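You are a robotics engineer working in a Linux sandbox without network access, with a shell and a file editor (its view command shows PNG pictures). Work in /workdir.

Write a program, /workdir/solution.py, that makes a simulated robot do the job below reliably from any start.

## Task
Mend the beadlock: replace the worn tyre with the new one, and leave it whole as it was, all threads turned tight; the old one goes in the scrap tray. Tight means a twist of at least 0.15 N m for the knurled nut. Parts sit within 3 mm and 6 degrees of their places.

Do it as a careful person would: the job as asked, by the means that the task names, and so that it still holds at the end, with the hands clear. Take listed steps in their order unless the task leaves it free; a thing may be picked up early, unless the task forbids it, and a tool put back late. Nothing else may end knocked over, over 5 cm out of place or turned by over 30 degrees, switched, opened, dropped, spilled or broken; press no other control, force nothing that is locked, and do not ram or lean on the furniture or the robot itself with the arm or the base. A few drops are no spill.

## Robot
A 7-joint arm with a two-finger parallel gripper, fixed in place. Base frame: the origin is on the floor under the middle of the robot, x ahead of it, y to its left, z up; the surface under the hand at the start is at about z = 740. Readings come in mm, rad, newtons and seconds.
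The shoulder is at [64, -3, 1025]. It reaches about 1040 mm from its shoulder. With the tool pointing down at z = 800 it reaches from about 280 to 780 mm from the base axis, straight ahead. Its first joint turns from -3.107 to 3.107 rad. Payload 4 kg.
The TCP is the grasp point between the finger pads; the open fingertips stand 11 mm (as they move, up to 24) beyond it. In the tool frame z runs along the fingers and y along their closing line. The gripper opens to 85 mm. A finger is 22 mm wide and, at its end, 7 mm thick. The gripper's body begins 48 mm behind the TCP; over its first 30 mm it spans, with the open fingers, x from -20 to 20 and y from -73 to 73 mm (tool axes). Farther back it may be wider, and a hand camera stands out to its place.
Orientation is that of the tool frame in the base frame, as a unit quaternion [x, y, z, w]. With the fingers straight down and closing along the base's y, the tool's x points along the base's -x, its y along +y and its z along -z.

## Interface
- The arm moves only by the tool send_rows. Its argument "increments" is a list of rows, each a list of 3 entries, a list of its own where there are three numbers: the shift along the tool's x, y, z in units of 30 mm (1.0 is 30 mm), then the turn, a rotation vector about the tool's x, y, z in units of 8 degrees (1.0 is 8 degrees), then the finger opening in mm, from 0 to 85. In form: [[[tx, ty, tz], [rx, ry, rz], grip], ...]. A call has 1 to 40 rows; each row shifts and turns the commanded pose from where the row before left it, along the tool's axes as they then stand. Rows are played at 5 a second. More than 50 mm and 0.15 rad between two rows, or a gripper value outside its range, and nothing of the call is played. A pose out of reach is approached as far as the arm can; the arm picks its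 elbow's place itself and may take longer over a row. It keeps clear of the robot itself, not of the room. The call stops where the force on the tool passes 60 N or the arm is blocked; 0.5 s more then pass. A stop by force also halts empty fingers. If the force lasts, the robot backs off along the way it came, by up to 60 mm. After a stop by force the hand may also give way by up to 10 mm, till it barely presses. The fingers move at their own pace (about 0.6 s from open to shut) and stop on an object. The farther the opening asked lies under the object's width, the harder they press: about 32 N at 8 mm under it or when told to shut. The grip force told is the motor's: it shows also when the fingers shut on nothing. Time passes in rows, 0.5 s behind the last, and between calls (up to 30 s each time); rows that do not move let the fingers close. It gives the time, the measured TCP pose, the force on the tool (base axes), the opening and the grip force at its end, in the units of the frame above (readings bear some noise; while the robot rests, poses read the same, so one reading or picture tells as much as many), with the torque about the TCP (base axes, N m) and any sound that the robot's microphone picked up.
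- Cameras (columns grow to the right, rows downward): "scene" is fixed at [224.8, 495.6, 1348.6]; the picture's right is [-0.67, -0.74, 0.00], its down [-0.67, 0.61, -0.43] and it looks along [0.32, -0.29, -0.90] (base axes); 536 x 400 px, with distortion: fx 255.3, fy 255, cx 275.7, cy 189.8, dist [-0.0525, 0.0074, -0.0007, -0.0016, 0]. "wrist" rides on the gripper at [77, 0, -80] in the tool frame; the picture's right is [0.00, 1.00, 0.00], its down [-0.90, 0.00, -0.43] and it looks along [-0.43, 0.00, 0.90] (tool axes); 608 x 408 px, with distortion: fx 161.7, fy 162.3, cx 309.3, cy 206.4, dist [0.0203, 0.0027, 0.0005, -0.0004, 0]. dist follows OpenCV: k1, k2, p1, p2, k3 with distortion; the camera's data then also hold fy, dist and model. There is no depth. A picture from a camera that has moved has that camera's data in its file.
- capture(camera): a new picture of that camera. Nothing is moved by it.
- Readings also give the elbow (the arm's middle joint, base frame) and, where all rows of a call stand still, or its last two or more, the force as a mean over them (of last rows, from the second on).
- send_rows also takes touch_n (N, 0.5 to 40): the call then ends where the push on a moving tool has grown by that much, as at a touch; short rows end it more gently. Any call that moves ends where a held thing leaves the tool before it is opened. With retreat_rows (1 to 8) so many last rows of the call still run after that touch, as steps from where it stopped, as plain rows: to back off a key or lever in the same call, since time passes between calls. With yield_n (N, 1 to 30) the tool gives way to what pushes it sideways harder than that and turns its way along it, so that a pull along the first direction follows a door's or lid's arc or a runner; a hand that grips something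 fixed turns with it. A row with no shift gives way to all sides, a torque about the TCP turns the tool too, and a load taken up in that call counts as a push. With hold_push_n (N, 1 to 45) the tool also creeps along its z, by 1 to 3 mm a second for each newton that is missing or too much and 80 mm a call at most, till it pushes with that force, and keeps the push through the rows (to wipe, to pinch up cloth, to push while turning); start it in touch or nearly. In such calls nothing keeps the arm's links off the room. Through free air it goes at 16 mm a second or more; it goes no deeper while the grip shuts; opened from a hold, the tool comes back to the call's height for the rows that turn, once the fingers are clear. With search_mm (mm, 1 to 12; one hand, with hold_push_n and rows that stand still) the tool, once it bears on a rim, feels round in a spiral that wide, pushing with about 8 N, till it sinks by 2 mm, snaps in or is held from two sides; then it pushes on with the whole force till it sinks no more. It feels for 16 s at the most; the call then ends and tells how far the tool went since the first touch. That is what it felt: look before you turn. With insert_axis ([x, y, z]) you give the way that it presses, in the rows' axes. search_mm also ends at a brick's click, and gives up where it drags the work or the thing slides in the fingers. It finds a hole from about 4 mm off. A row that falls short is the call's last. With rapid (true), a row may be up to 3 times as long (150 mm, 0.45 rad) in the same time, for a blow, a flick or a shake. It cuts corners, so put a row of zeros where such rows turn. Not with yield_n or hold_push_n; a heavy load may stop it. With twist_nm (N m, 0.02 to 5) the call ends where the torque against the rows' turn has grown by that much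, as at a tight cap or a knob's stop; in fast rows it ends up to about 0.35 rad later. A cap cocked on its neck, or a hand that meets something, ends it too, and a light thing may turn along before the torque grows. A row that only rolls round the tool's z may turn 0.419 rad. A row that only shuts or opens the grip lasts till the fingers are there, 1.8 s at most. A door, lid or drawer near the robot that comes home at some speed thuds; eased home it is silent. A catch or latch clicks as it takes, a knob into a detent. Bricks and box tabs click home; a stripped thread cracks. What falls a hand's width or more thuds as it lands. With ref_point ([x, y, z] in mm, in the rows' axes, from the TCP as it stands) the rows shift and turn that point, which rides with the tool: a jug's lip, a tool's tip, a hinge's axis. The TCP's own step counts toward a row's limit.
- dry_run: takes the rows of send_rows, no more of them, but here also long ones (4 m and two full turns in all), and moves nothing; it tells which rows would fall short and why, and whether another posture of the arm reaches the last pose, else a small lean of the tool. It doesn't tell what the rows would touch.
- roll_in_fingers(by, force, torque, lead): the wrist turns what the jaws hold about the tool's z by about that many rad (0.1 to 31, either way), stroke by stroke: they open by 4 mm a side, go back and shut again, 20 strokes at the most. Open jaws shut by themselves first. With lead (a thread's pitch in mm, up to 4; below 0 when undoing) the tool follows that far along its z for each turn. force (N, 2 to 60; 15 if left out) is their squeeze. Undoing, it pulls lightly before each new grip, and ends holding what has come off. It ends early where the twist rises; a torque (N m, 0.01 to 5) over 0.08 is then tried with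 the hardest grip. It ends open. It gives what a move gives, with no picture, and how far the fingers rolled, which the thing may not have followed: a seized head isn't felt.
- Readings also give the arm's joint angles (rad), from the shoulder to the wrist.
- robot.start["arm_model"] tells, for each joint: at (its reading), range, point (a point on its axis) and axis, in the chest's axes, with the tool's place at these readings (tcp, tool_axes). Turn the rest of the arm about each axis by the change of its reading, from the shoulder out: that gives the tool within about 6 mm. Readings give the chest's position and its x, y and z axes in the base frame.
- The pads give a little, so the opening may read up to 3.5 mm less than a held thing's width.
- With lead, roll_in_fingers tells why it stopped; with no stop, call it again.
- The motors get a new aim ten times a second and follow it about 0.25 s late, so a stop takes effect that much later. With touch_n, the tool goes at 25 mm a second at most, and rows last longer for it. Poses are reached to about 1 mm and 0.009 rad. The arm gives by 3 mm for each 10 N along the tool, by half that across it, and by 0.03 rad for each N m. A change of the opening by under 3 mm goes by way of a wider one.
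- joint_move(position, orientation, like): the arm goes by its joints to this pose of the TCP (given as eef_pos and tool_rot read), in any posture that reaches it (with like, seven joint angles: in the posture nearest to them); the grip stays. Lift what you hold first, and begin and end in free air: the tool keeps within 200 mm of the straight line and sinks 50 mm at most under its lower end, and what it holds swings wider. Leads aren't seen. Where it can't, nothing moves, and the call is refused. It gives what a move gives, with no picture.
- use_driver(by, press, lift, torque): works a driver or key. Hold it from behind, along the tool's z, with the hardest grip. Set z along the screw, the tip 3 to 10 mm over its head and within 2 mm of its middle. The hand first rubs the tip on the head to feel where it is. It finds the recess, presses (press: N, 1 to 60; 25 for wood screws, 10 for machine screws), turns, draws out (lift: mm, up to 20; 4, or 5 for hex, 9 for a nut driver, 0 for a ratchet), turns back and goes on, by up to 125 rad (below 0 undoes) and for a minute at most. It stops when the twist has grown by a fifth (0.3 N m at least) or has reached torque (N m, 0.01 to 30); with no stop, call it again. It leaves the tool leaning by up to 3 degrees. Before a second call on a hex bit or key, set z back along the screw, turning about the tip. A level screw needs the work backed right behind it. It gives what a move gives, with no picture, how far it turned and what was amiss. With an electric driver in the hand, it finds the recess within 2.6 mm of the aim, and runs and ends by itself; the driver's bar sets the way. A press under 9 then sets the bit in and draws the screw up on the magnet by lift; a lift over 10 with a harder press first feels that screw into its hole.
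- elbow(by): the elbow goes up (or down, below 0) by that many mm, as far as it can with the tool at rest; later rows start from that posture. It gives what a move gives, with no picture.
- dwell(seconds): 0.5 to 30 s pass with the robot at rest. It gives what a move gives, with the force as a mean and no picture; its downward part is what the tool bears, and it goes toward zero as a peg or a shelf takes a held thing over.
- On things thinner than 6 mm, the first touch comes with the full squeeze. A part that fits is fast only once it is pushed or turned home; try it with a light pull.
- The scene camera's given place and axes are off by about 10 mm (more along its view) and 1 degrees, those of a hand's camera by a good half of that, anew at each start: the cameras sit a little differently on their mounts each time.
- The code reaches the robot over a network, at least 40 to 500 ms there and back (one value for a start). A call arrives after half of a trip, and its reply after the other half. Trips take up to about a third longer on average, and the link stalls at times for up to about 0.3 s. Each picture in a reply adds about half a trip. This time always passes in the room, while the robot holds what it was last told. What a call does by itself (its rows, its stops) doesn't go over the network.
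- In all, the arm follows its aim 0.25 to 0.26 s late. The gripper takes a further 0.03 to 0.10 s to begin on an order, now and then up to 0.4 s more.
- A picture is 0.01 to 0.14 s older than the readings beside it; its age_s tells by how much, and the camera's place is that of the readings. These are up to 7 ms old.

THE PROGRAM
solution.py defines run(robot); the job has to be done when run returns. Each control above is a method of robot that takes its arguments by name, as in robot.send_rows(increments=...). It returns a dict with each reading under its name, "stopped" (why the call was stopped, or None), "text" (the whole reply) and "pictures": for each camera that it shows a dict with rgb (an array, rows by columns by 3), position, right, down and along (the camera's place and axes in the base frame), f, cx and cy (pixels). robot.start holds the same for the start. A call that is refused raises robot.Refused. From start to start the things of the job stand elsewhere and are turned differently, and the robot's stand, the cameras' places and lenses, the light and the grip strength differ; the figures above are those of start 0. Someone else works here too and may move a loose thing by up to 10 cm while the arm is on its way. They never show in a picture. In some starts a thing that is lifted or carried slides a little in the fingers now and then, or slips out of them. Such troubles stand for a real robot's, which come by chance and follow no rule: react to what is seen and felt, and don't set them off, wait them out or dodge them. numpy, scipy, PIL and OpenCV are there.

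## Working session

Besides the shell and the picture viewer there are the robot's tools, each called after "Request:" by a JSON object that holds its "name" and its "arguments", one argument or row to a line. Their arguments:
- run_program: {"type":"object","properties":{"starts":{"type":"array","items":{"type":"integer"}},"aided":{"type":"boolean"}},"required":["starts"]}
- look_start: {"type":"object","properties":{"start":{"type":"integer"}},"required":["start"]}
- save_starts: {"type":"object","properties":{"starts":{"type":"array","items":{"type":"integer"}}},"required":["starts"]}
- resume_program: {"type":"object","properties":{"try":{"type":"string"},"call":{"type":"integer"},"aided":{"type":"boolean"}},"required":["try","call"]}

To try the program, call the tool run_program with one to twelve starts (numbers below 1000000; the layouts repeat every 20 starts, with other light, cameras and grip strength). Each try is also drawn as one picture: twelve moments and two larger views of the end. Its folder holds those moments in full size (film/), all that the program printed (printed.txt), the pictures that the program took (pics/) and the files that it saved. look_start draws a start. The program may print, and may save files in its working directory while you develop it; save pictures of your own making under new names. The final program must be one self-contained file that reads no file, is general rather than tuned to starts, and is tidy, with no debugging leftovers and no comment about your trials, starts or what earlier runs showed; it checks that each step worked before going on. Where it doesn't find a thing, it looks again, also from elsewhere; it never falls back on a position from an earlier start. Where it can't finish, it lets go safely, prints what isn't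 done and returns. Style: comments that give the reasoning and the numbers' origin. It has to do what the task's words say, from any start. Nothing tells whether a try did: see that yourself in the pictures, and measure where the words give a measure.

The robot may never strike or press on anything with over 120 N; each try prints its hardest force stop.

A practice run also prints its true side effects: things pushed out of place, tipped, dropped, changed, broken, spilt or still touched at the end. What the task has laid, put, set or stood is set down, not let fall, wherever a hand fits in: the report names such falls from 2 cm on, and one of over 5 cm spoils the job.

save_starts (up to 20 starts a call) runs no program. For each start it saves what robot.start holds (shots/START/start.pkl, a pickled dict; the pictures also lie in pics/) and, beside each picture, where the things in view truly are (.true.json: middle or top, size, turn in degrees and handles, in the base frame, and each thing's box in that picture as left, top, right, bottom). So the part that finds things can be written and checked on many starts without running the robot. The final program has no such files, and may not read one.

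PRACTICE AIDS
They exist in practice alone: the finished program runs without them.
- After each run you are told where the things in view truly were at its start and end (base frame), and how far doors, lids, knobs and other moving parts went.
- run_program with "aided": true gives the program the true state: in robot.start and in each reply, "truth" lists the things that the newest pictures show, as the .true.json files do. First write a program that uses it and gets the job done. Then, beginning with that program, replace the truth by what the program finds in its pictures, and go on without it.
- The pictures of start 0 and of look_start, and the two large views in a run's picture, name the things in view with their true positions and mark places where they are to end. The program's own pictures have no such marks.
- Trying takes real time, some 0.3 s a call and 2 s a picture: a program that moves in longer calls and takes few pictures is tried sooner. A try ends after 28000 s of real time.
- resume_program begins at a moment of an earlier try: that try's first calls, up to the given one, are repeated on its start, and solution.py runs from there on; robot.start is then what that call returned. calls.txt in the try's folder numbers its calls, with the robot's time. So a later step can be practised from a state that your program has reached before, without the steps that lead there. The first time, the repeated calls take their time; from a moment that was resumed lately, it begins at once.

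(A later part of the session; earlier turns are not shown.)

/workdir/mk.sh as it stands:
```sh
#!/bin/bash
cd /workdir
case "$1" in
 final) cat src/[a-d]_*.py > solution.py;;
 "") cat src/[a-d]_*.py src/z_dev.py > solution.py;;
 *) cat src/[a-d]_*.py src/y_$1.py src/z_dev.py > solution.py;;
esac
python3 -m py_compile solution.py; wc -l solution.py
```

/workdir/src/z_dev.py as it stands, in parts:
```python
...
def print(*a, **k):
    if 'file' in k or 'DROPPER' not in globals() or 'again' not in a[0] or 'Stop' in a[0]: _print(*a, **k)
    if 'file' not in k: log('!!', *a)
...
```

Request:
{"name": "run_program", "arguments": {
  "starts": [112,113,114,115,116,117,118,119,120,121,122,123]
}}

```text
start 112: the program ran to its end; ended at 822 s after 250 calls; force stops 0; side effects: none; picture: runs/067_start112/film.png
truly, at the start (base frame, mm): inner rim middle [330.0, 467.0, 772.0], turned 0.0 degrees; new tyre middle [179.0, 470.0, 762.0], turned 147.0 degrees; outer rim middle [330.0, 467.0, 806.0], turned 0.0 degrees; knurled nut middle [330.0, 467.0, 830.0], turned 0.0 degrees; hub cap middle [330.0, 467.0, 842.0], turned 0.0 degrees; worn tyre middle [330.0, 467.0, 785.0], turned 0.0 degrees; scrap tray top [529.0, 434.0, 744.0], turned 23.0 degrees; scrap tray middle [529.0, 434.0, 753.0], turned 23.0 degrees; leaflet middle [430.0, 708.0, 873.0], turned -13.0 degrees
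truly, at the end (base frame, mm): inner rim middle [330.0, 467.0, 772.0], turned -8.0 degrees; new tyre middle [330.0, 466.0, 785.0], turned 145.0 degrees; outer rim middle [330.0, 466.0, 806.0], turned 5.0 degrees; knurled nut middle [330.0, 467.0, 829.0], turned 50.0 degrees; hub cap middle [330.0, 467.0, 842.0], turned 0.0 degrees; worn tyre middle [532.0, 435.0, 766.0], turned 1.0 degrees; scrap tray top [529.0, 434.0, 744.0], turned 23.0 degrees; leaflet middle [430.0, 708.0, 873.0], turned -13.0 degrees; scrap tray middle [529.0, 434.0, 753.0], turned 23.0 degrees; green jerry can middle [694.0, 517.0, 764.0], turned -7.0 degrees; thumb nut middle [707.0, 447.0, 748.0], turned 0.0 degrees; sand ladder middle [720.0, 383.0, 752.0], turned 0.0 degrees
outer rim: it slipped out of the fingers; trying again
The nut bears a twist of 0.41 N m.
The new tyre is on, the wheel is whole and tight, the worn tyre is in the tray.

start 113: the program ran to its end; ended at 468 s after 168 calls; force stops 0; side effects: none; picture: runs/067_start113/film.png
truly, at the start (base frame, mm): inner rim middle [330.0, 467.0, 772.0], turned 0.0 degrees; new tyre middle [179.0, 423.0, 762.0], turned -78.0 degrees; outer rim middle [330.0, 467.0, 806.0], turned 0.0 degrees; knurled nut middle [330.0, 467.0, 830.0], turned 0.0 degrees; hub cap middle [330.0, 467.0, 842.0], turned 0.0 degrees; worn tyre middle [330.0, 467.0, 785.0], turned 0.0 degrees; scrap tray top [518.0, 454.0, 744.0], turned -39.0 degrees; red fuse middle [-179.0, 559.0, 756.0], turned 0.0 degrees; narrow terminal plug middle [-183.0, 615.0, 758.0], turned 0.0 degrees; relay middle [-187.0, 669.0, 761.0], turned 0.0 degrees; fuse holder middle [-217.0, 617.0, 747.0], turned 0.0 degrees; wide terminal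 plug middle [-243.0, 615.0, 758.0], turned 0.0 degrees
truly, at the end (base frame, mm): inner rim middle [330.0, 467.0, 772.0], turned -2.0 degrees; new tyre middle [179.0, 423.0, 762.0], turned -78.0 degrees; outer rim middle [418.0, 575.0, 751.0], turned 28.0 degrees; brass hub weight middle [226.0, 526.0, 743.0], turned 8.0 degrees; knurled nut middle [330.0, 587.0, 745.0], turned -103.0 degrees; hub cap middle [330.0, 347.0, 746.0], turned -21.0 degrees; worn tyre middle [175.0, 601.0, 762.0], turned 16.0 degrees; scrap tray top [519.0, 455.0, 744.0], turned -39.0 degrees; leaflet middle [436.0, 814.0, 873.0], turned 0.0 degrees; narrow terminal plug middle [-183.0, 615.0, 758.0], turned 0.0 degrees; relay middle [-187.0, 669.0, 761.0], turned 0.0 degrees; scrap tray middle [519.0, 455.0, 753.0], turned -39.0 degrees; fuse holder middle [-217.0, 617.0, 747.0], turned 0.0 degrees
worn tyre: it did not go into the tray; trying again
Stopped: there is no free place for the worn tyre.  Not done: put the worn tyre in the scrap tray, put on the new tyre, put on the outer rim, put on the brass weight, put on the knurled nut, put on the hub cap.

start 114: the program ran to its end; ended at 814 s after 223 calls; force stops 0; side effects: none; picture: runs/067_start114/film.png
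truly, at the start (base frame, mm): inner rim middle [417.0, -380.0, 772.0], turned -90.0 degrees; new tyre middle [385.0, -233.0, 762.0], turned -115.0 degrees; outer rim middle [417.0, -380.0, 806.0], turned -90.0 degrees; knurled nut middle [417.0, -380.0, 830.0], turned -90.0 degrees; hub cap middle [417.0, -380.0, 842.0], turned -90.0 degrees; worn tyre middle [417.0, -380.0, 785.0], turned -90.0 degrees; scrap tray top [457.0, -574.0, 744.0], turned -73.0 degrees
truly, at the end (base frame, mm): inner rim middle [417.0, -380.0, 772.0], turned -89.0 degrees; new tyre middle [418.0, -379.0, 785.0], turned -123.0 degrees; outer rim middle [418.0, -379.0, 806.0], turned -91.0 degrees; knurled nut middle [417.0, -380.0, 829.0], turned -45.0 degrees; hub cap middle [417.0, -380.0, 842.0], turned -90.0 degrees; worn tyre middle [458.0, -576.0, 766.0], turned -77.0 degrees; scrap tray top [457.0, -574.0, 744.0], turned -73.0 degrees; scrap tray middle [457.0, -574.0, 753.0], turned -73.0 degrees; leaflet middle [695.0, -498.0, 873.0], turned -88.0 degrees; green jerry can middle [467.0, -744.0, 764.0], turned -97.0 degrees; thumb nut middle [397.0, -757.0, 748.0], turned -90.0 degrees; sand ladder middle [333.0, -770.0, 752.0], turned -90.0 degrees
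The nut bears a twist of 0.39 N m.
The new tyre is on, the wheel is whole and tight, the worn tyre is in the tray.

start 115: the program ran to its end; ended at 731 s after 224 calls; force stops 0; side effects: none; picture: runs/067_start115/film.png
truly, at the start (base frame, mm): inner rim middle [230.0, 517.0, 772.0], turned 0.0 degrees; new tyre middle [159.0, 645.0, 762.0], turned -12.0 degrees; outer rim middle [230.0, 517.0, 806.0], turned 0.0 degrees; knurled nut middle [230.0, 517.0, 830.0], turned 0.0 degrees; hub cap middle [230.0, 517.0, 842.0], turned 0.0 degrees; worn tyre middle [230.0, 517.0, 785.0], turned 0.0 degrees; scrap tray top [379.0, 512.0, 744.0], turned -3.0 degrees; scrap tray middle [379.0, 512.0, 753.0], turned -3.0 degrees
truly, at the end (base frame, mm): inner rim middle [230.0, 517.0, 772.0], turned 3.0 degrees; new tyre middle [230.0, 516.0, 785.0], turned -21.0 degrees; outer rim middle [230.0, 517.0, 806.0], turned -6.0 degrees; knurled nut middle [230.0, 517.0, 829.0], turned 30.0 degrees; hub cap middle [230.0, 517.0, 842.0], turned 1.0 degrees; worn tyre middle [380.0, 510.0, 766.0], turned -36.0 degrees; scrap tray top [379.0, 512.0, 744.0], turned -3.0 degrees; scrap tray middle [379.0, 512.0, 753.0], turned -3.0 degrees; leaflet middle [272.0, 853.0, 873.0], turned -6.0 degrees
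The nut bears a twist of 0.55 N m.
The new tyre is on, the wheel is whole and tight, the worn tyre is in the tray.

start 116: the program ran to its end; ended at 895 s after 287 calls; force stops 0; side effects: none; picture: runs/067_start116/film.png
truly, at the start (base frame, mm): inner rim middle [280.0, 517.0, 772.0], turned 0.0 degrees; new tyre middle [152.0, 549.0, 762.0], turned 180.0 degrees; outer rim middle [280.0, 517.0, 806.0], turned 0.0 degrees; knurled nut middle [280.0, 517.0, 830.0], turned 0.0 degrees; hub cap middle [280.0, 517.0, 842.0], turned 0.0 degrees; worn tyre middle [280.0, 517.0, 785.0], turned 0.0 degrees; scrap tray top [458.0, 467.0, 744.0], turned 7.0 degrees; scrap tray middle [458.0, 467.0, 753.0], turned 7.0 degrees
truly, at the end (base frame, mm): inner rim middle [280.0, 517.0, 772.0], turned -1.0 degrees; new tyre middle [280.0, 516.0, 785.0], turned 167.0 degrees; outer rim middle [280.0, 517.0, 806.0], turned 0.0 degrees; knurled nut middle [280.0, 517.0, 829.0], turned 34.0 degrees; hub cap middle [280.0, 517.0, 842.0], turned 0.0 degrees; worn tyre middle [460.0, 467.0, 766.0], turned -22.0 degrees; scrap tray top [457.0, 468.0, 744.0], turned 7.0 degrees; scrap tray middle [457.0, 468.0, 753.0], turned 7.0 degrees; leaflet middle [363.0, 831.0, 873.0], turned 2.0 degrees; green jerry can middle [644.0, 567.0, 764.0], turned -7.0 degrees; thumb nut middle [657.0, 497.0, 748.0], turned 0.0 degrees
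The nut bears a twist of 0.34 N m.
The new tyre is on, the wheel is whole and tight, the worn tyre is in the tray.

start 117: the program ran to its end; ended at 912 s after 285 calls; force stops 0; side effects: none; picture: runs/067_start117/film.png
truly, at the start (base frame, mm): inner rim middle [280.0, 517.0, 772.0], turned 0.0 degrees; new tyre middle [140.0, 608.0, 762.0], turned -176.0 degrees; outer rim middle [280.0, 517.0, 806.0], turned 0.0 degrees; brass hub weight middle [280.0, 517.0, 820.0], turned 0.0 degrees; knurled nut middle [280.0, 517.0, 830.0], turned 0.0 degrees; hub cap middle [280.0, 517.0, 842.0], turned 0.0 degrees; worn tyre middle [280.0, 517.0, 785.0], turned 0.0 degrees; scrap tray top [482.0, 498.0, 744.0], turned -15.0 degrees; scrap tray middle [482.0, 498.0, 753.0], turned -15.0 degrees; sand ladder middle [670.0, 371.0, 752.0], turned 0.0 degrees
truly, at the end (base frame, mm): inner rim middle [280.0, 517.0, 772.0], turned -3.0 degrees; new tyre middle [280.0, 517.0, 785.0], turned 168.0 degrees; outer rim middle [280.0, 517.0, 806.0], turned 0.0 degrees; knurled nut middle [280.0, 517.0, 829.0], turned 41.0 degrees; hub cap middle [280.0, 517.0, 842.0], turned 0.0 degrees; worn tyre middle [483.0, 498.0, 766.0], turned -37.0 degrees; scrap tray top [482.0, 498.0, 744.0], turned -15.0 degrees; leaflet middle [433.0, 728.0, 873.0], turned -3.0 degrees; scrap tray middle [482.0, 498.0, 753.0], turned -15.0 degrees
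The nut bears a twist of 0.29 N m.
The new tyre is on, the wheel is whole and tight, the worn tyre is in the tray.

start 118: the program ran to its end; ended at 904 s after 287 calls; force stops 0; side effects: none; picture: runs/067_start118/film.png
truly, at the start (base frame, mm): inner rim middle [330.0, 467.0, 772.0], turned 0.0 degrees; new tyre middle [189.0, 484.0, 762.0], turned 116.0 degrees; outer rim middle [330.0, 467.0, 806.0], turned 0.0 degrees; knurled nut middle [330.0, 467.0, 830.0], turned 0.0 degrees; hub cap middle [330.0, 467.0, 842.0], turned 0.0 degrees; worn tyre middle [330.0, 467.0, 785.0], turned 0.0 degrees; scrap tray top [534.0, 436.0, 744.0], turned 31.0 degrees; red fuse middle [-179.0, 559.0, 756.0], turned 0.0 degrees
truly, at the end (base frame, mm): inner rim middle [330.0, 467.0, 772.0], turned -2.0 degrees; new tyre middle [331.0, 466.0, 785.0], turned 101.0 degrees; outer rim middle [330.0, 467.0, 806.0], turned 0.0 degrees; knurled nut middle [330.0, 467.0, 829.0], turned 45.0 degrees; hub cap middle [330.0, 467.0, 842.0], turned -1.0 degrees; worn tyre middle [536.0, 435.0, 766.0], turned 13.0 degrees; scrap tray top [533.0, 436.0, 744.0], turned 31.0 degrees; leaflet middle [389.0, 686.0, 873.0], turned 1.0 degrees; scrap tray middle [533.0, 436.0, 753.0], turned 31.0 degrees
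The nut bears a twist of 0.29 N m.
The new tyre is on, the wheel is whole and tight, the worn tyre is in the tray.

start 119: the program ran to its end; ended at 800 s after 240 calls; force stops 0; side effects: none; picture: runs/067_start119/film.png
truly, at the start (base frame, mm): inner rim middle [280.0, 517.0, 772.0], turned 0.0 degrees; new tyre middle [58.0, 508.0, 762.0], turned 53.0 degrees; outer rim middle [280.0, 517.0, 806.0], turned 0.0 degrees; knurled nut middle [280.0, 517.0, 830.0], turned 0.0 degrees; hub cap middle [280.0, 517.0, 842.0], turned 0.0 degrees; worn tyre middle [280.0, 517.0, 785.0], turned 0.0 degrees; scrap tray top [462.0, 493.0, 744.0], turned -25.0 degrees
truly, at the end (base frame, mm): inner rim middle [280.0, 517.0, 772.0], turned 3.0 degrees; new tyre middle [280.0, 516.0, 785.0], turned 29.0 degrees; outer rim middle [280.0, 516.0, 806.0], turned 0.0 degrees; knurled nut middle [280.0, 517.0, 829.0], turned 30.0 degrees; hub cap middle [280.0, 517.0, 842.0], turned 0.0 degrees; worn tyre middle [463.0, 491.0, 766.0], turned -55.0 degrees; scrap tray top [462.0, 493.0, 744.0], turned -25.0 degrees; scrap tray middle [462.0, 493.0, 753.0], turned -25.0 degrees; leaflet middle [377.0, 801.0, 873.0], turned 13.0 degrees; sand ladder middle [670.0, 433.0, 752.0], turned 0.0 degrees
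The nut bears a twist of 0.39 N m.
The new tyre is on, the wheel is whole and tight, the worn tyre is in the tray.

start 120: the program ran to its end; ended at 1159 s after 383 calls; force stops 0; side effects: none; picture: runs/067_start120/film.png
truly, at the start (base frame, mm): new tyre middle [197.0, 461.0, 762.0], turned 83.0 degrees; outer rim middle [330.0, 517.0, 806.0], turned 0.0 degrees; knurled nut middle [330.0, 517.0, 830.0], turned 0.0 degrees; hub cap middle [330.0, 517.0, 842.0], turned 0.0 degrees; worn tyre middle [330.0, 517.0, 785.0], turned 0.0 degrees; scrap tray top [503.0, 573.0, 744.0], turned 35.0 degrees
truly, at the end (base frame, mm): inner rim middle [330.0, 517.0, 772.0], turned 7.0 degrees; new tyre middle [330.0, 517.0, 785.0], turned 84.0 degrees; outer rim middle [330.0, 517.0, 806.0], turned 1.0 degrees; knurled nut middle [330.0, 517.0, 829.0], turned 134.0 degrees; hub cap middle [330.0, 517.0, 842.0], turned -1.0 degrees; worn tyre middle [502.0, 573.0, 766.0], turned 13.0 degrees; scrap tray top [503.0, 573.0, 744.0], turned 35.0 degrees; scrap tray middle [503.0, 573.0, 753.0], turned 35.0 degrees; leaflet middle [407.0, 851.0, 873.0], turned 10.0 degrees; green jerry can middle [694.0, 567.0, 764.0], turned -7.0 degrees; sand ladder middle [720.0, 433.0, 752.0], turned 0.0 degrees
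new tyre: it is not on its seat; trying again
new tyre: it lies badly; laying it flat
The nut bears a twist of 0.35 N m.
The new tyre is on, the wheel is whole and tight, the worn tyre is in the tray.

start 121: the program ran to its end; ended at 958 s after 324 calls; force stops 0; side effects: none; picture: runs/067_start121/film.png
truly, at the start (base frame, mm): inner rim middle [417.0, -430.0, 772.0], turned -90.0 degrees; new tyre middle [455.0, -267.0, 762.0], turned 5.0 degrees; outer rim middle [417.0, -430.0, 806.0], turned -90.0 degrees; knurled nut middle [417.0, -430.0, 830.0], turned -90.0 degrees; hub cap middle [417.0, -430.0, 842.0], turned -90.0 degrees; worn tyre middle [417.0, -430.0, 785.0], turned -90.0 degrees; scrap tray top [474.0, -613.0, 744.0], turned -55.0 degrees
truly, at the end (base frame, mm): inner rim middle [417.0, -430.0, 772.0], turned -89.0 degrees; new tyre middle [416.0, -429.0, 785.0], turned -12.0 degrees; outer rim middle [417.0, -430.0, 806.0], turned -91.0 degrees; knurled nut middle [417.0, -430.0, 829.0], turned -48.0 degrees; hub cap middle [417.0, -430.0, 842.0], turned -84.0 degrees; worn tyre middle [475.0, -616.0, 766.0], turned -57.0 degrees; scrap tray top [474.0, -613.0, 744.0], turned -55.0 degrees; scrap tray middle [474.0, -613.0, 753.0], turned -55.0 degrees; leaflet middle [705.0, -442.0, 873.0], turned -92.0 degrees; green jerry can middle [467.0, -794.0, 764.0], turned -97.0 degrees; thumb nut middle [397.0, -807.0, 748.0], turned -90.0 degrees
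The nut bears a twist of 0.30 N m.
hub cap: it did not snap on; trying again
The new tyre is on, the wheel is whole and tight, the worn tyre is in the tray.

start 122: the program ran to its end; ended at 957 s after 288 calls; force stops 0; side effects: none; picture: runs/067_start122/film.png
truly, at the start (base frame, mm): new tyre middle [136.0, 694.0, 762.0], turned -175.0 degrees; outer rim middle [230.0, 567.0, 806.0], turned 0.0 degrees; knurled nut middle [230.0, 567.0, 830.0], turned 0.0 degrees; hub cap middle [230.0, 567.0, 842.0], turned 0.0 degrees; worn tyre middle [230.0, 567.0, 785.0], turned 0.0 degrees; scrap tray top [398.0, 659.0, 744.0], turned 34.0 degrees
truly, at the end (base frame, mm): inner rim middle [230.0, 567.0, 772.0], turned 4.0 degrees; new tyre middle [230.0, 567.0, 785.0], turned 177.0 degrees; outer rim middle [230.0, 567.0, 806.0], turned -1.0 degrees; knurled nut middle [230.0, 567.0, 829.0], turned 141.0 degrees; hub cap middle [230.0, 567.0, 842.0], turned 1.0 degrees; worn tyre middle [400.0, 661.0, 766.0], turned 3.0 degrees; scrap tray top [398.0, 659.0, 744.0], turned 34.0 degrees; scrap tray middle [398.0, 659.0, 753.0], turned 34.0 degrees; leaflet middle [336.0, 889.0, 873.0], turned 1.0 degrees; green jerry can middle [594.0, 617.0, 764.0], turned -7.0 degrees; thumb nut middle [607.0, 547.0, 748.0], turned 0.0 degrees
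The nut bears a twist of 0.29 N m.
The new tyre is on, the wheel is whole and tight, the worn tyre is in the tray.

start 123: the program ran to its end; ended at 803 s after 236 calls; force stops 0; side effects: none; picture: runs/067_start123/film.png
truly, at the start (base frame, mm): new tyre middle [472.0, -186.0, 762.0], turned -95.0 degrees; outer rim middle [417.0, -330.0, 806.0], turned -90.0 degrees; brass hub weight middle [417.0, -330.0, 820.0], turned -90.0 degrees; knurled nut middle [417.0, -330.0, 830.0], turned -90.0 degrees; hub cap middle [417.0, -330.0, 842.0], turned -90.0 degrees; worn tyre middle [417.0, -330.0, 785.0], turned -90.0 degrees; scrap tray top [359.0, -487.0, 744.0], turned -96.0 degrees; red fuse middle [509.0, 179.0, 756.0], turned -90.0 degrees; narrow terminal plug middle [565.0, 183.0, 758.0], turned -90.0 degrees; relay middle [619.0, 187.0, 761.0], turned -90.0 degrees; blue fuse middle [509.0, 255.0, 756.0], turned -90.0 degrees; fuse holder middle [567.0, 217.0, 747.0], turned -90.0 degrees; wide terminal plug middle [565.0, 243.0, 758.0], turned -90.0 degrees; radio module middle [619.0, 245.0, 754.0], turned -90.0 degrees
truly, at the end (base frame, mm): inner rim middle [417.0, -330.0, 772.0], turned -92.0 degrees; new tyre middle [417.0, -330.0, 785.0], turned -114.0 degrees; outer rim middle [418.0, -330.0, 806.0], turned -91.0 degrees; knurled nut middle [417.0, -330.0, 829.0], turned 18.0 degrees; hub cap middle [417.0, -330.0, 842.0], turned -91.0 degrees; worn tyre middle [357.0, -489.0, 766.0], turned -103.0 degrees; scrap tray top [359.0, -486.0, 744.0], turned -96.0 degrees; scrap tray middle [359.0, -486.0, 753.0], turned -96.0 degrees; leaflet middle [745.0, -389.0, 873.0], turned -100.0 degrees; green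 jerry can middle [467.0, -694.0, 764.0], turned -97.0 degrees; thumb nut middle [397.0, -707.0, 748.0], turned -90.0 degrees; sand ladder middle [333.0, -720.0, 752.0], turned -90.0 degrees
knurled nut: it slipped out of the fingers; trying again
The nut bears a twist of 0.41 N m.
The new tyre is on, the wheel is whole and tight, the worn tyre is in the tray.
```

```bash
cd /workdir && sed -n 85,170p runs/067_start113/calls.txt | awk '{printf "%s:%s:%s ", $1,$2,$4}'; echo; ls runs/067_start113/pics | grep png | tr '\n' ' '; grep -n "def find_tray" -B3 -A75 src/b_vision.py
```

```text
85:341.1:send_rows 86:342.5:send_rows 87:343.4:joint_move 88:346.2:send_rows 89:346.4:capture 90:347.9:send_rows 91:349.2:send_rows 92:351.9:send_rows 93:353.0:send_rows 94:354.7:send_rows 95:356.1:send_rows 96:357.4:send_rows 97:358.7:send_rows 98:360.0:send_rows 99:361.4:send_rows 100:362.6:send_rows 101:364.8:send_rows 102:366.9:send_rows 103:368.0:send_rows 104:371.3:send_rows 105:372.2:send_rows 106:374.5:send_rows 107:374.6:capture 108:377.6:send_rows 109:379.3:send_rows 110:381.0:send_rows 111:382.8:send_rows 112:384.5:send_rows 113:385.5:joint_move 114:387.0:send_rows 115:387.2:capture 116:389.2:send_rows 117:390.9:send_rows 118:392.7:send_rows 119:394.2:send_rows 120:395.9:send_rows 121:396.8:joint_move 122:398.3:send_rows 123:398.5:capture 124:400.4:send_rows 125:402.1:send_rows 126:403.9:send_rows 127:405.4:send_rows 128:407.2:send_rows 129:408.1:joint_move 130:409.7:send_rows 131:409.9:capture 132:411.9:send_rows 133:413.6:send_rows 134:415.3:send_rows 135:416.9:send_rows 136:418.5:send_rows 137:419.5:joint_move 138:420.9:send_rows 139:421.1:capture 140:423.1:send_rows 141:424.9:send_rows 142:426.6:send_rows 143:428.2:send_rows 144:430.0:send_rows 145:430.9:joint_move 146:433.6:send_rows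 147:433.8:capture 148:435.7:send_rows 149:438.0:send_rows 150:439.2:send_rows 151:440.9:send_rows 152:441.8:joint_move 153:444.4:send_rows 154:444.6:capture 155:446.4:send_rows 156:448.7:send_rows 157:450.0:send_rows 158:451.8:send_rows 159:452.8:joint_move 160:456.1:send_rows 161:456.3:capture 162:458.2:send_rows 163:460.5:send_rows 164:461.9:send_rows 165:463.2:send_rows 166:464.8:send_rows 167:466.5:send_rows 168:467.4:joint_move 
000_scene.png 000_wrist.png 001_scene.png 004_wrist.png 007_wrist.png 009_wrist.png 012_wrist.png 014_wrist.png 017_wrist.png 020_wrist.png 030_wrist.png 042_wrist.png 058_wrist.png 068_wrist.png 077_wrist.png 087_wrist.png 096_wrist.png 105_wrist.png 125_wrist.png 134_wrist.png 142_wrist.png 151_wrist.png 159_wrist.png 168_wrist.png 175_wrist.png 183_wrist.png 362-Tray = namedtuple('Tray', 'xy angle')      # its middle and the direction of its long side
363-
364-
365:def find_tray(view, near, within):
366-    """The yellow tray, or None.
367-
368-    Pixels that are hidden, or dark like a tyre in the tray, count for nothing.
369-    The score is about the share of the tray that shows, less what contradicts it.
370-    """
371-    step, level = 2.5, TRAY_LIP - 3
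372-    places = grid(near, within + 115, step)
373-    clear = view.sample(view.clear, places, level)
374-    yellow = view.sample(view.shade['yellow'], places, level) * clear
375-    other = np.maximum(clear - yellow - view.sample(view.shade['dark'], places, level), 0)
376-    offsets, best, tray = grid((0, 0), 115, step), 0.3, None
377-    outside = np.linalg.norm(places - near, axis=2) > within
378-    for angle in np.radians(np.arange(0, 180, 4)):
379-        sides = np.abs(offsets @ heading(np.array([angle, angle + np.pi / 2])).T)
380-        beyond = (sides - TRAY_SIZE / 2).max(2)
381-        inside = (beyond < 0).astype(np.float32)
382-        edge = ((beyond >= 0) & (beyond < 12)).astype(np.float32)
383-        score = (smooth(yellow - 2 * other, inside) - 2 * smooth(yellow, edge)) / inside.sum()
384-        score[outside] = 0
385-        k = np.unravel_index(score.argmax(), score.shape)
386-        if score[k] > best:
387-            best, tray = score[k], Tray(places[k], angle)
388-    return tray
389-
390-
391-def wheel_candidates(view, near, within):
392-    """Places that look like the whole wheel from above: a red ring in a dark tyre.
393-
394-    The wheels printed on the leaflet have half the size, and score far lower.
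395-    """
396-    step = 2.0
397-    places = grid(near, within + 70, step)
398-    rgb = view.sample(view.rgb, places, RING_Z) + 8
399-    r, g, b = np.moveaxis(np.log(rgb), -1, 0)
400-    red = ramp(np.minimum(r - g, r - 2 * g + b), 0.08, 0.35)
401-    tyre = band(35, 47, step)
402-    darker = smooth(g, band(58, 68, step)) - smooth(g, tyre)
403-    brighter_hub = smooth(r, band(0, 28, step)) - smooth(r, tyre)
404-    score = ((smooth(red, band(23, 29, step)) - smooth(red, tyre)).clip(0)
405-             * ramp(darker, 0, 0.5) * ramp(brighter_hub, 0, 0.4))
406-    score *= smooth(view.sample(view.clear, places, RING_Z), band(0, 50, step)) > 0.8
407-    return peaks(score, places, 60, 3)
408-
409-
410-def calibrate(views, guesses, error):
411-    """Find the spindle's axis and the hand camera's mounting error together.
412-
413-    The mount is off by several mm.  Seen with the hand turned different ways, that
414-    error turns with the hand while the wheel stays, which tells the two apart.
415-    The marks are both edges of the red ring, with radii of about 29 and 23 mm.
416-    Returns the error, the axis and the median misfit of the edge points.
417-    """
418-    normals = heading(np.linspace(0, 2 * np.pi, 90, endpoint=False))
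419-    radii = np.array([29.0, 22.7])
420-    x = np.r_[error, np.mean(guesses, 0), radii]
421-    for reach in (3.0, 1.5, 1.2):
422-        marks = []
423-        for view, centre in zip(views, guesses):
424-            redness = (view.rgb[..., 0] - view.rgb[..., 1]) / 100
425-            for k, sign in ((8, 1), (9, -1)):
426-                points = centre + x[k] * normals
427-                offset, seen = trace(view, redness, points, sign * normals, RING_Z, reach)
428-                edge = np.c_[points + sign * normals * offset[:, None], np.full(90, RING_Z)]
429-                for z, r in ((NUT.seat, 17), (CAP.seat, 17), (CAP.seat + height(CAP), 11)):
430-                    seen &= np.linalg.norm(view.onto(edge, z) - centre, axis=1) > r   # hidden
431-                marks.append((view, k, (edge[seen] - view.position) @ view.axes))
432-        if min(len(rays) for _, _, rays in marks) < 20:
433-            return x[:6], x[6:8], np.inf
434-
435-        def misfit(x):
436-            errors = []
437-            for view, k, rays in marks:
438-                view.correct(x[:6])
439-                hits = view.onto(view.position + rays @ view.axes.T, RING_Z)
440-                errors.append(np.linalg.norm(hits - x[6:8], axis=1) - x[k])
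```

View /workdir/runs/067_start113/film.png

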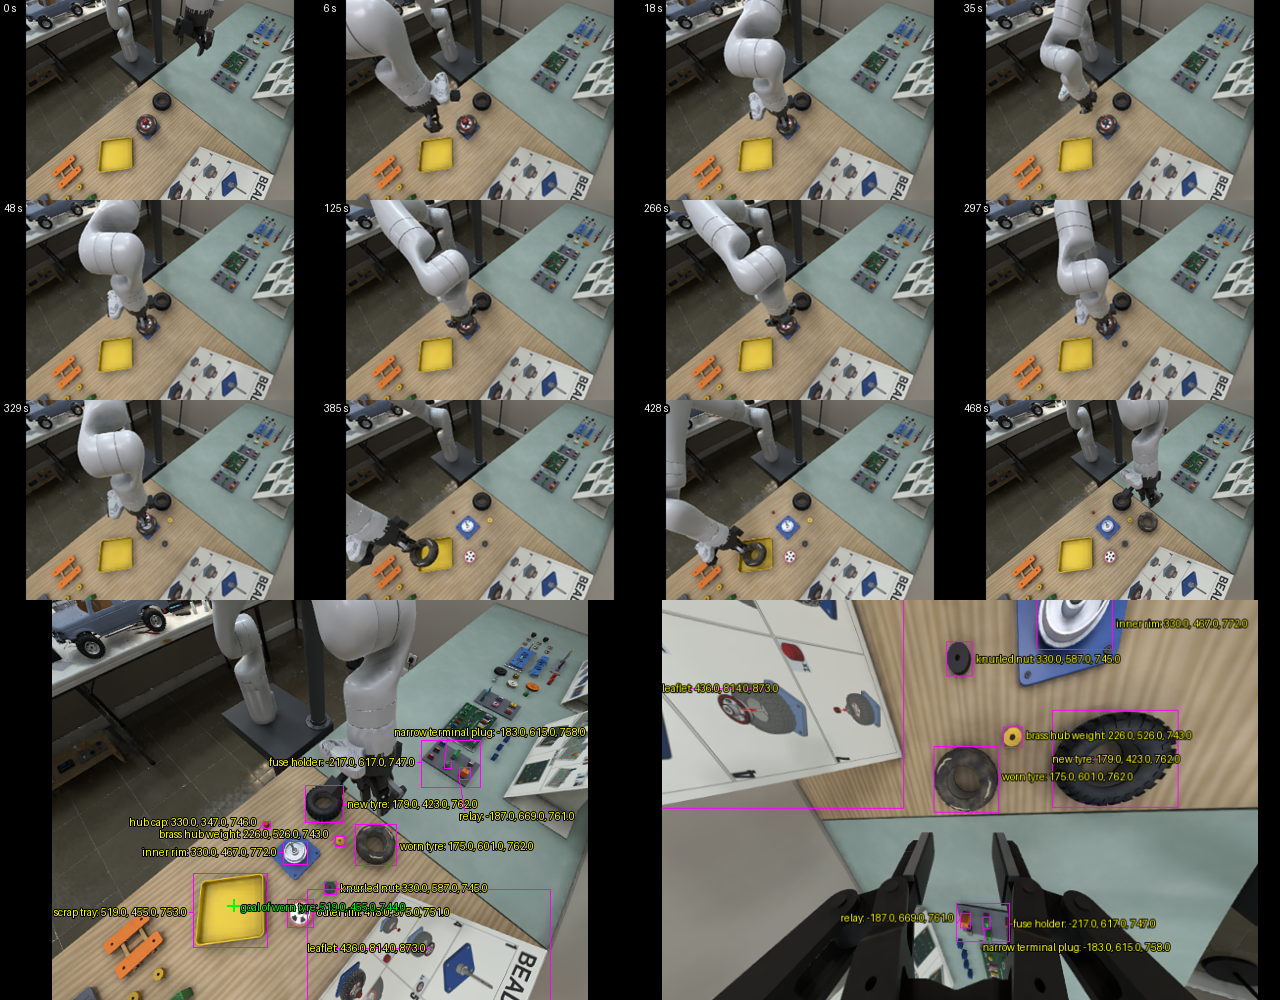

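```bash
cd /workdir && python3 -c "
from PIL import Image
ims=[Image.open('runs/067_start113/pics/%s_wrist.png'%k) for k in ('125','159','183')]
import glob
ok=sorted(glob.glob('runs/067_start115/pics/*_wrist.png'))
print(ok)
ims.append(Image.open([p for p in ok if int(p.split('/')[-1][:3])>110][0]))
W=Image.new('RGB',(1216,816))
for i,m in enumerate(ims): W.paste(m,((i%2)*608,(i//2)*408))
W.save('/tmp/a.png')
"; ls runs/067_start113/film; cat runs/067_start113/pics/125_wrist.json
```

```text
['runs/067_start115/pics/000_wrist.png', 'runs/067_start115/pics/004_wrist.png', 'runs/067_start115/pics/006_wrist.png', 'runs/067_start115/pics/009_wrist.png', 'runs/067_start115/pics/011_wrist.png', 'runs/067_start115/pics/014_wrist.png', 'runs/067_start115/pics/016_wrist.png', 'runs/067_start115/pics/019_wrist.png', 'runs/067_start115/pics/029_wrist.png', 'runs/067_start115/pics/041_wrist.png', 'runs/067_start115/pics/058_wrist.png', 'runs/067_start115/pics/068_wrist.png', 'runs/067_start115/pics/077_wrist.png', 'runs/067_start115/pics/087_wrist.png', 'runs/067_start115/pics/096_wrist.png', 'runs/067_start115/pics/105_wrist.png', 'runs/067_start115/pics/125_wrist.png', 'runs/067_start115/pics/136_wrist.png', 'runs/067_start115/pics/139_wrist.png', 'runs/067_start115/pics/141_wrist.png', 'runs/067_start115/pics/160_wrist.png', 'runs/067_start115/pics/162_wrist.png', 'runs/067_start115/pics/178_wrist.png', 'runs/067_start115/pics/180_wrist.png', 'runs/067_start115/pics/196_wrist.png', 'runs/067_start115/pics/199_wrist.png', 'runs/067_start115/pics/231_wrist.png', 'runs/067_start115/pics/233_wrist.png', 'runs/067_start115/pics/250_wrist.png']
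00_0s.png
01_6s.png
02_18s.png
03_35s.png
04_48s.png
05_125s.png
06_266s.png
07_297s.png
08_329s.png
09_385s.png
10_428s.png
11_468s.png
{"position": [499.9, 382.7, 982.9], "right": [-0.6274, -0.734, -0.2601], "down": [-0.7598, 0.5037, 0.411], "along": [-0.1707, 0.4554, -0.8738], "f": 161.7, "cx": 309.3, "cy": 206.4, "fy": 162.3, "dist": [0.0203, 0.0027, 0.0005, -0.0004, 0], "model": "radial", "age_s": 0.098}
```

View /tmp/a.png

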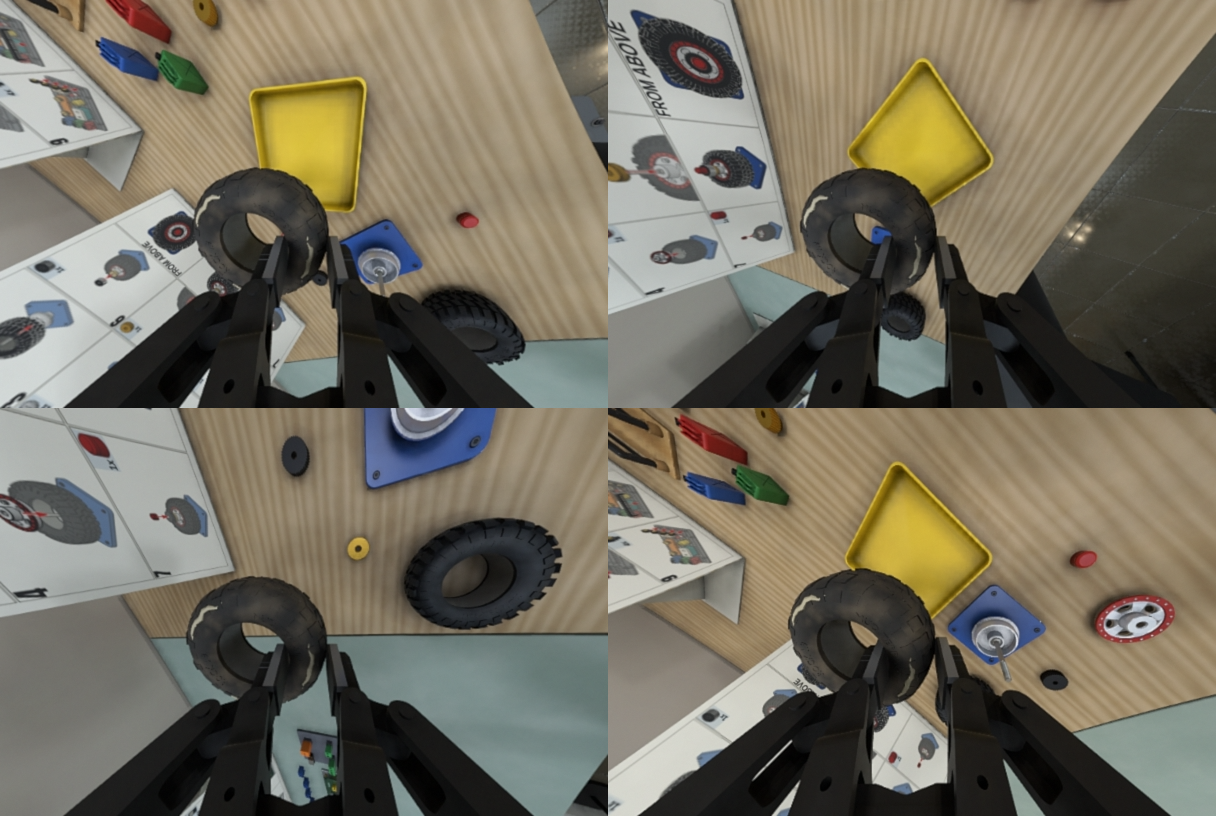

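```bash
cd /workdir && ls runs/067_start120/pics | grep png | tr '\n' ' '; echo; sed -n 112,215p runs/067_start120/calls.txt | awk '{printf "%s:%.0f:%s ", $1,$2,substr($4,1,4)}'; echo; ls runs/067_start121/pics | grep png | tr '\n' ' '; sed -n 270,330p runs/067_start121/calls.txt | awk '{printf "%s:%.1f:%s ", $1,$2,substr($4,1,4)}'
python3 -c "
from PIL import Image, ImageDraw
import glob
ok=[p for p in sorted(glob.glob('runs/067_start120/pics/*_wrist.png')) if int(p.split('/')[-1][:3])>135][:9]
W=Image.new('RGB',(456*3,306*3))
for i,p in enumerate(ok):
    m=Image.open(p).resize((456,306)); ImageDraw.Draw(m).text((4,4),p[-13:],fill='yellow'); W.paste(m,((i%3)*456,(i//3)*306))
W.save('/tmp/a.png')
"
```

```text
000_scene.png 000_wrist.png 001_scene.png 004_wrist.png 007_wrist.png 009_wrist.png 012_wrist.png 014_wrist.png 017_wrist.png 020_wrist.png 030_wrist.png 042_wrist.png 058_wrist.png 068_wrist.png 077_wrist.png 087_wrist.png 096_wrist.png 106_wrist.png 125_wrist.png 137_wrist.png 139_wrist.png 141_wrist.png 161_wrist.png 165_wrist.png 167_wrist.png 169_wrist.png 171_wrist.png 175_wrist.png 177_wrist.png 179_wrist.png 181_wrist.png 186_wrist.png 188_wrist.png 190_wrist.png 192_wrist.png 195_wrist.png 198_wrist.png 200_wrist.png 202_wrist.png 215_wrist.png 227_wrist.png 230_wrist.png 232_wrist.png 234_wrist.png 237_wrist.png 239_wrist.png 241_wrist.png 243_wrist.png 264_wrist.png 266_wrist.png 282_wrist.png 284_wrist.png 301_wrist.png 303_wrist.png 400_wrist.png 402_wrist.png 419_wrist.png 
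112:397:send 113:398:send 114:400:send 115:401:send 116:402:join 117:404:send 118:404:capt 119:407:send 120:407:capt 121:410:send 122:411:capt 123:412:send 124:414:send 125:417:send 126:418:send 127:420:send 128:422:send 129:424:send 130:426:send 131:427:send 132:431:send 133:434:send 134:436:send 135:437:send 136:439:send 137:440:send 138:441:join 139:443:send 140:443:capt 141:445:send 142:447:send 143:448:send 144:449:capt 145:452:send 146:453:capt 147:457:send 148:457:capt 149:461:send 150:461:capt 151:469:send 152:471:send 153:471:capt 154:475:send 155:475:capt 156:479:send 157:479:capt 158:483:send 159:483:capt 160:491:send 161:493:send 162:494:send 163:494:capt 164:498:send 165:499:capt 166:502:send 167:503:capt 168:506:send 169:507:capt 170:515:send 171:517:send 172:517:capt 173:521:send 174:521:capt 175:525:send 176:525:capt 177:529:send 178:529:capt 179:537:send 180:539:send 181:541:send 182:544:send 183:545:send 184:547:send 185:549:send 186:551:send 187:552:send 188:553:elbo 189:556:send 190:557:capt 191:559:send 192:561:send 193:563:send 194:565:send 195:566:send 196:568:send 197:570:send 198:571:join 199:572:send 200:574:send 201:576:send 202:576:capt 203:580:send 204:580:capt 205:584:send 206:584:capt 207:588:send 208:588:capt 209:596:send 210:598:send 211:598:capt 212:602:send 213:602:capt 214:606:send 215:606:capt 
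000_scene.png 000_wrist.png 001_scene.png 005_wrist.png 007_wrist.png 009_wrist.png 012_wrist.png 014_wrist.png 017_wrist.png 020_wrist.png 030_wrist.png 041_wrist.png 057_wrist.png 067_wrist.png 076_wrist.png 086_wrist.png 094_wrist.png 104_wrist.png 124_wrist.png 135_wrist.png 137_wrist.png 140_wrist.png 159_wrist.png 161_wrist.png 177_wrist.png 179_wrist.png 197_wrist.png 199_wrist.png 297_wrist.png 299_wrist.png 321_wrist.png 323_wrist.png 325_wrist.png 327_wrist.png 330_wrist.png 332_wrist.png 334_wrist.png 336_wrist.png 354_wrist.png 270:865.2:capt 271:866.7:send 272:868.3:send 273:870.6:send 274:872.4:send 275:874.2:send 276:875.6:send 277:877.4:send 278:878.6:send 279:880.7:send 280:888.5:send 281:890.8:send 282:891.6:send 283:893.6:send 284:894.4:send 285:895.8:send 286:897.0:send 287:897.9:join 288:898.7:send 289:900.9:send 290:901.9:send 291:902.0:capt 292:905.4:send 293:905.5:capt 294:908.9:send 295:909.0:capt 296:912.4:send 297:912.4:capt 298:917.8:send 299:919.2:send 300:919.3:capt 301:922.7:send 302:922.8:capt 303:926.2:send 304:926.3:capt 305:929.7:send 306:929.8:capt 307:934.3:send 308:936.9:send 309:938.2:send 310:940.5:send 311:942.3:send 312:943.5:send 313:944.3:send 314:945.5:send 315:946.6:send 316:949.4:send 317:951.2:send 318:952.0:send 319:953.6:send 320:954.8:send 321:955.7:join 322:957.0:send 323:957.0:capt 324:958.1:send 
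```

View /tmp/a.png

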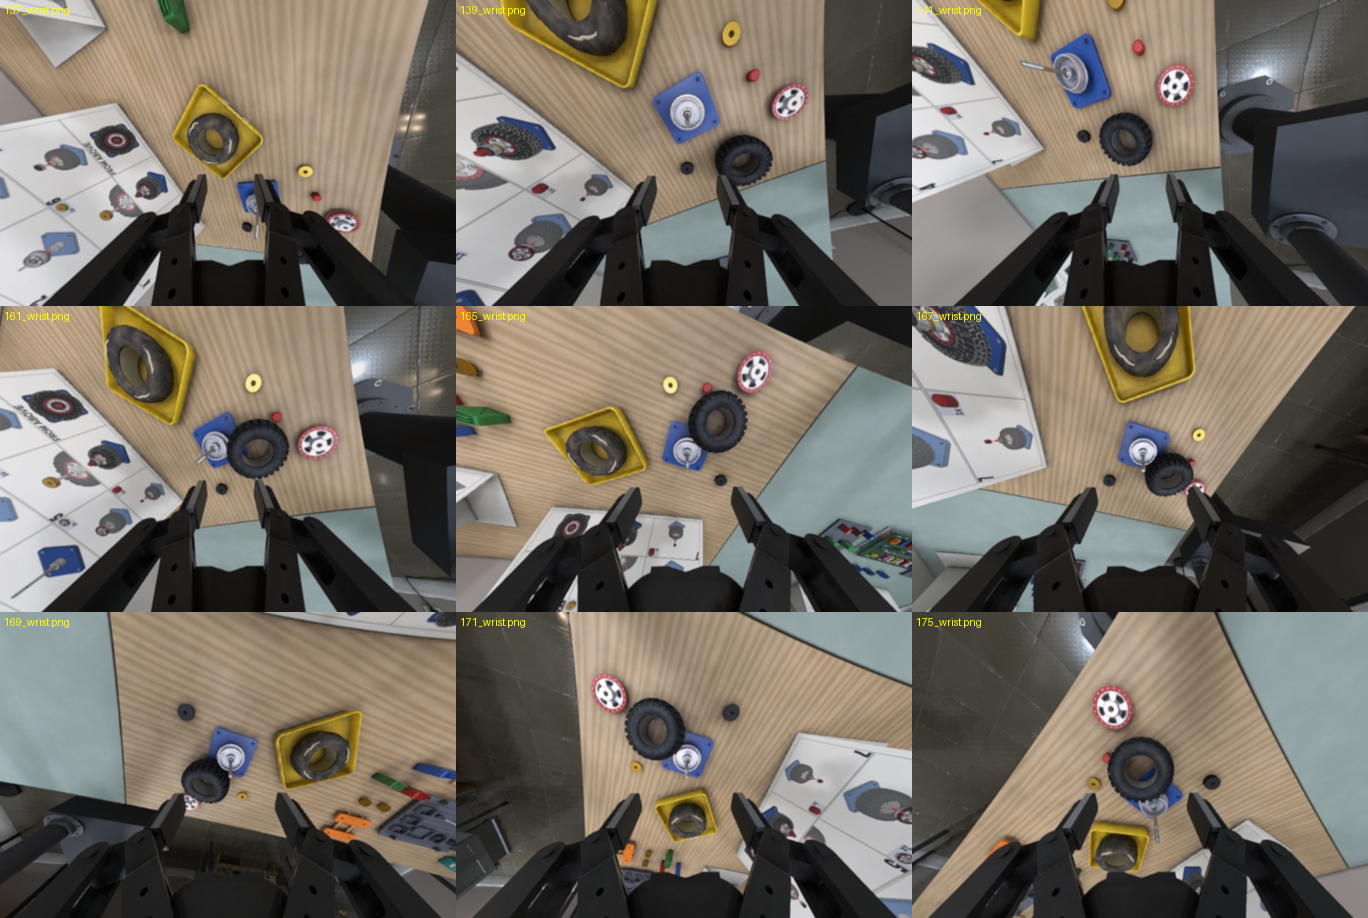

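```bash
cd /workdir && cat > solution.py <<'EOF'
def run(robot):
    o = robot.capture(camera='wrist')
    print(robot.start['eef_pos'], robot.start['grip_width'], [t for t in o['truth'] if t['name'] == 'new tyre'])
EOF
grep -n "def share" -A16 src/b_vision.py; grep -n "def hide_part" -A16 src/b_vision.py;  grep -n "def shades" -A32 src/b_vision.py
```

```text
51:    def share(self, colour, xy, z, inner, outer):
52-        """How much of a ring at the level z shows this colour, of what is visible of it."""
53-        ring = xy + np.linspace(inner, outer, 8)[:, None, None] * heading(np.arange(63) / 10)
54-        clear = self.sample(self.clear, ring, z)
55-        return float((self.sample(self.shade[colour], ring, z) * clear).sum()
56-                     / max(clear.sum(), 40))
57-
58-    def hide(self, points):
59-        """Rule out the part of the picture that the hull of these points covers."""
60-        hull = cv2.convexHull(np.clip(self.project(points), -3000, 3000).astype(np.int32))
61-        cv2.fillConvexPoly(self.clear, hull, 0)
62-        cv2.polylines(self.clear, [hull], True, 0, 5)
63-
64-    def hide_hand(self, position, axes, width):
65-        """Fingers 22 wide, body 40 by 146 from 48 mm behind the TCP, as the task gives them."""
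66-        half, tip = width / 2, fingertip(width)
67-        for side in (-1, 1):
77:    def hide_part(self, part, place, margin):
78-        turn = heading(np.arange(21) * 0.3)
79-        self.hide(np.vstack([np.c_[place.xy + (r + margin) * turn, np.full(21, place.base + z)]
80-                             for r, z in part.outline]))
81-
82-
83-def grid(centre, half, step):
84-    ticks = np.arange(-half, half + step / 2, step)
85-    return np.dstack(np.meshgrid(centre[0] + ticks, centre[1] + ticks))
86-
87-
88-def band(inner, outer, step):
89-    """Kernel that takes the mean over a ring."""
90-    n = int(outer / step) + 1
91-    r = np.hypot(*np.mgrid[-n:n + 1, -n:n + 1]) * step
92-    kernel = ((r >= inner) & (r <= outer)).astype(np.float32)
93-    return kernel / kernel.sum()
114:def shades(rgb, wood):
115-    """How much each pixel shows each colour that matters here, from 0 to 1.
116-
117-    Colours are logarithmic ratios to the table's wood, which takes out the light
118-    and the camera's colour cast.  Each ramp starts above the wood's own grain and
119-    shadows and ends at the thing's colour under glare.
120-    """
121-    r, g, b = np.moveaxis(np.log((rgb + 8) / (wood + 8)), -1, 0)
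122-    blue = ramp(b - r, 0.7, 1.0) * ramp(b, -0.7, -0.4)
123-    yellow = ramp(g - b, 0.10, 0.35) * ramp(r - g, 0.35, 0.2) * ramp(r, -0.9, -0.6)
124-    shining_brass = ramp(g, 0.15, 0.30) * ramp(g - b, -0.15, 0.0) * ramp(r - g, -0.02, -0.08)
125-    lit_red = ramp(r - g, 0.12, 0.40) * ramp(g - b, 0.45, 0.25) * ramp(r, -1.0, -0.7)
126-    red = np.maximum(lit_red, ramp(r - g, 0.7, 1.0))               # in shade it is purer
127-    return {'red': red,
128-            'metal': np.maximum(red, ramp(b - r, 0.1, 0.3) * ramp(b, -0.45, -0.2) * (1 - blue)),
129-            'yellow': np.maximum(yellow, shining_brass),
130-            'dark': ramp(r, -0.30, -0.65) * (1 - blue),
131-            'blue': blue,
132-            'white': ((r - g > -0.17) & (g - b < -0.11) & (g > -0.3)).astype(np.float32),
133-            'wood': ((np.abs(r - g) < 0.10) & (np.abs(g - b) < 0.13)
134-                     & (np.abs(g) < 0.5)).astype(np.float32)}
135-
136-
137-def trace(view, image, points, normals, z, reach):
138-    """Find the edge within `reach` of each point of the level z, along its normal.
139-
140-    Returns the edge's distance from each point, and where an edge was seen.
141-    """
142-    step = 0.25
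143-    t = np.arange(-reach - 1, reach + 1 + step / 2, step)
144-    line = points[:, None] + normals[:, None] * t[None, :, None]
145-    profile = view.sample(image, line, z)
146-    fall = -ndimage.gaussian_filter1d(profile, 2.5, axis=1, order=1, mode='nearest')
```

Request:
{"name": "resume_program", "arguments": {
  "try": "067_start120",
  "call": 127,
  "aided": true
}}

```text
start 120: the program ran to its end; ended at 421 s after 1 calls; force stops 0; side effects: ty tyre is still touched; picture: runs/068_start120/film.png
truly, at the start (base frame, mm): new tyre middle [197.0, 461.0, 762.0], turned 83.0 degrees; outer rim middle [330.0, 517.0, 806.0], turned 0.0 degrees; knurled nut middle [330.0, 517.0, 830.0], turned 0.0 degrees; hub cap middle [330.0, 517.0, 842.0], turned 0.0 degrees; worn tyre middle [330.0, 517.0, 785.0], turned 0.0 degrees; scrap tray top [503.0, 573.0, 744.0], turned 35.0 degrees
truly, at the end (base frame, mm): inner rim middle [331.0, 517.0, 772.0], turned 3.0 degrees; new tyre middle [173.0, 392.0, 762.0], turned 93.0 degrees; outer rim middle [263.0, 353.0, 751.0], turned -1.0 degrees; brass hub weight middle [395.0, 413.0, 743.0], turned -7.0 degrees; knurled nut middle [223.0, 573.0, 745.0], turned -42.0 degrees; worn tyre middle [502.0, 573.0, 766.0], turned 13.0 degrees; scrap tray top [503.0, 573.0, 744.0], turned 35.0 degrees; scrap tray middle [503.0, 573.0, 753.0], turned 35.0 degrees
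[184.9, 422.0, 787.2] 31.5 [{'name': 'new tyre', 'centre': [173.0, 392.0, 762.0], 'size': [105.0, 103.0, 44.0], 'yaw': 93.0, 'tilt': 0, 'foot_top_z': [740.0, 784.0]}]
```

```bash
cd /workdir && ./mk.sh final; ls runs/068*/pics | tail -4
```

```text
1519 solution.py
149_wrist.json
149_wrist.png
```

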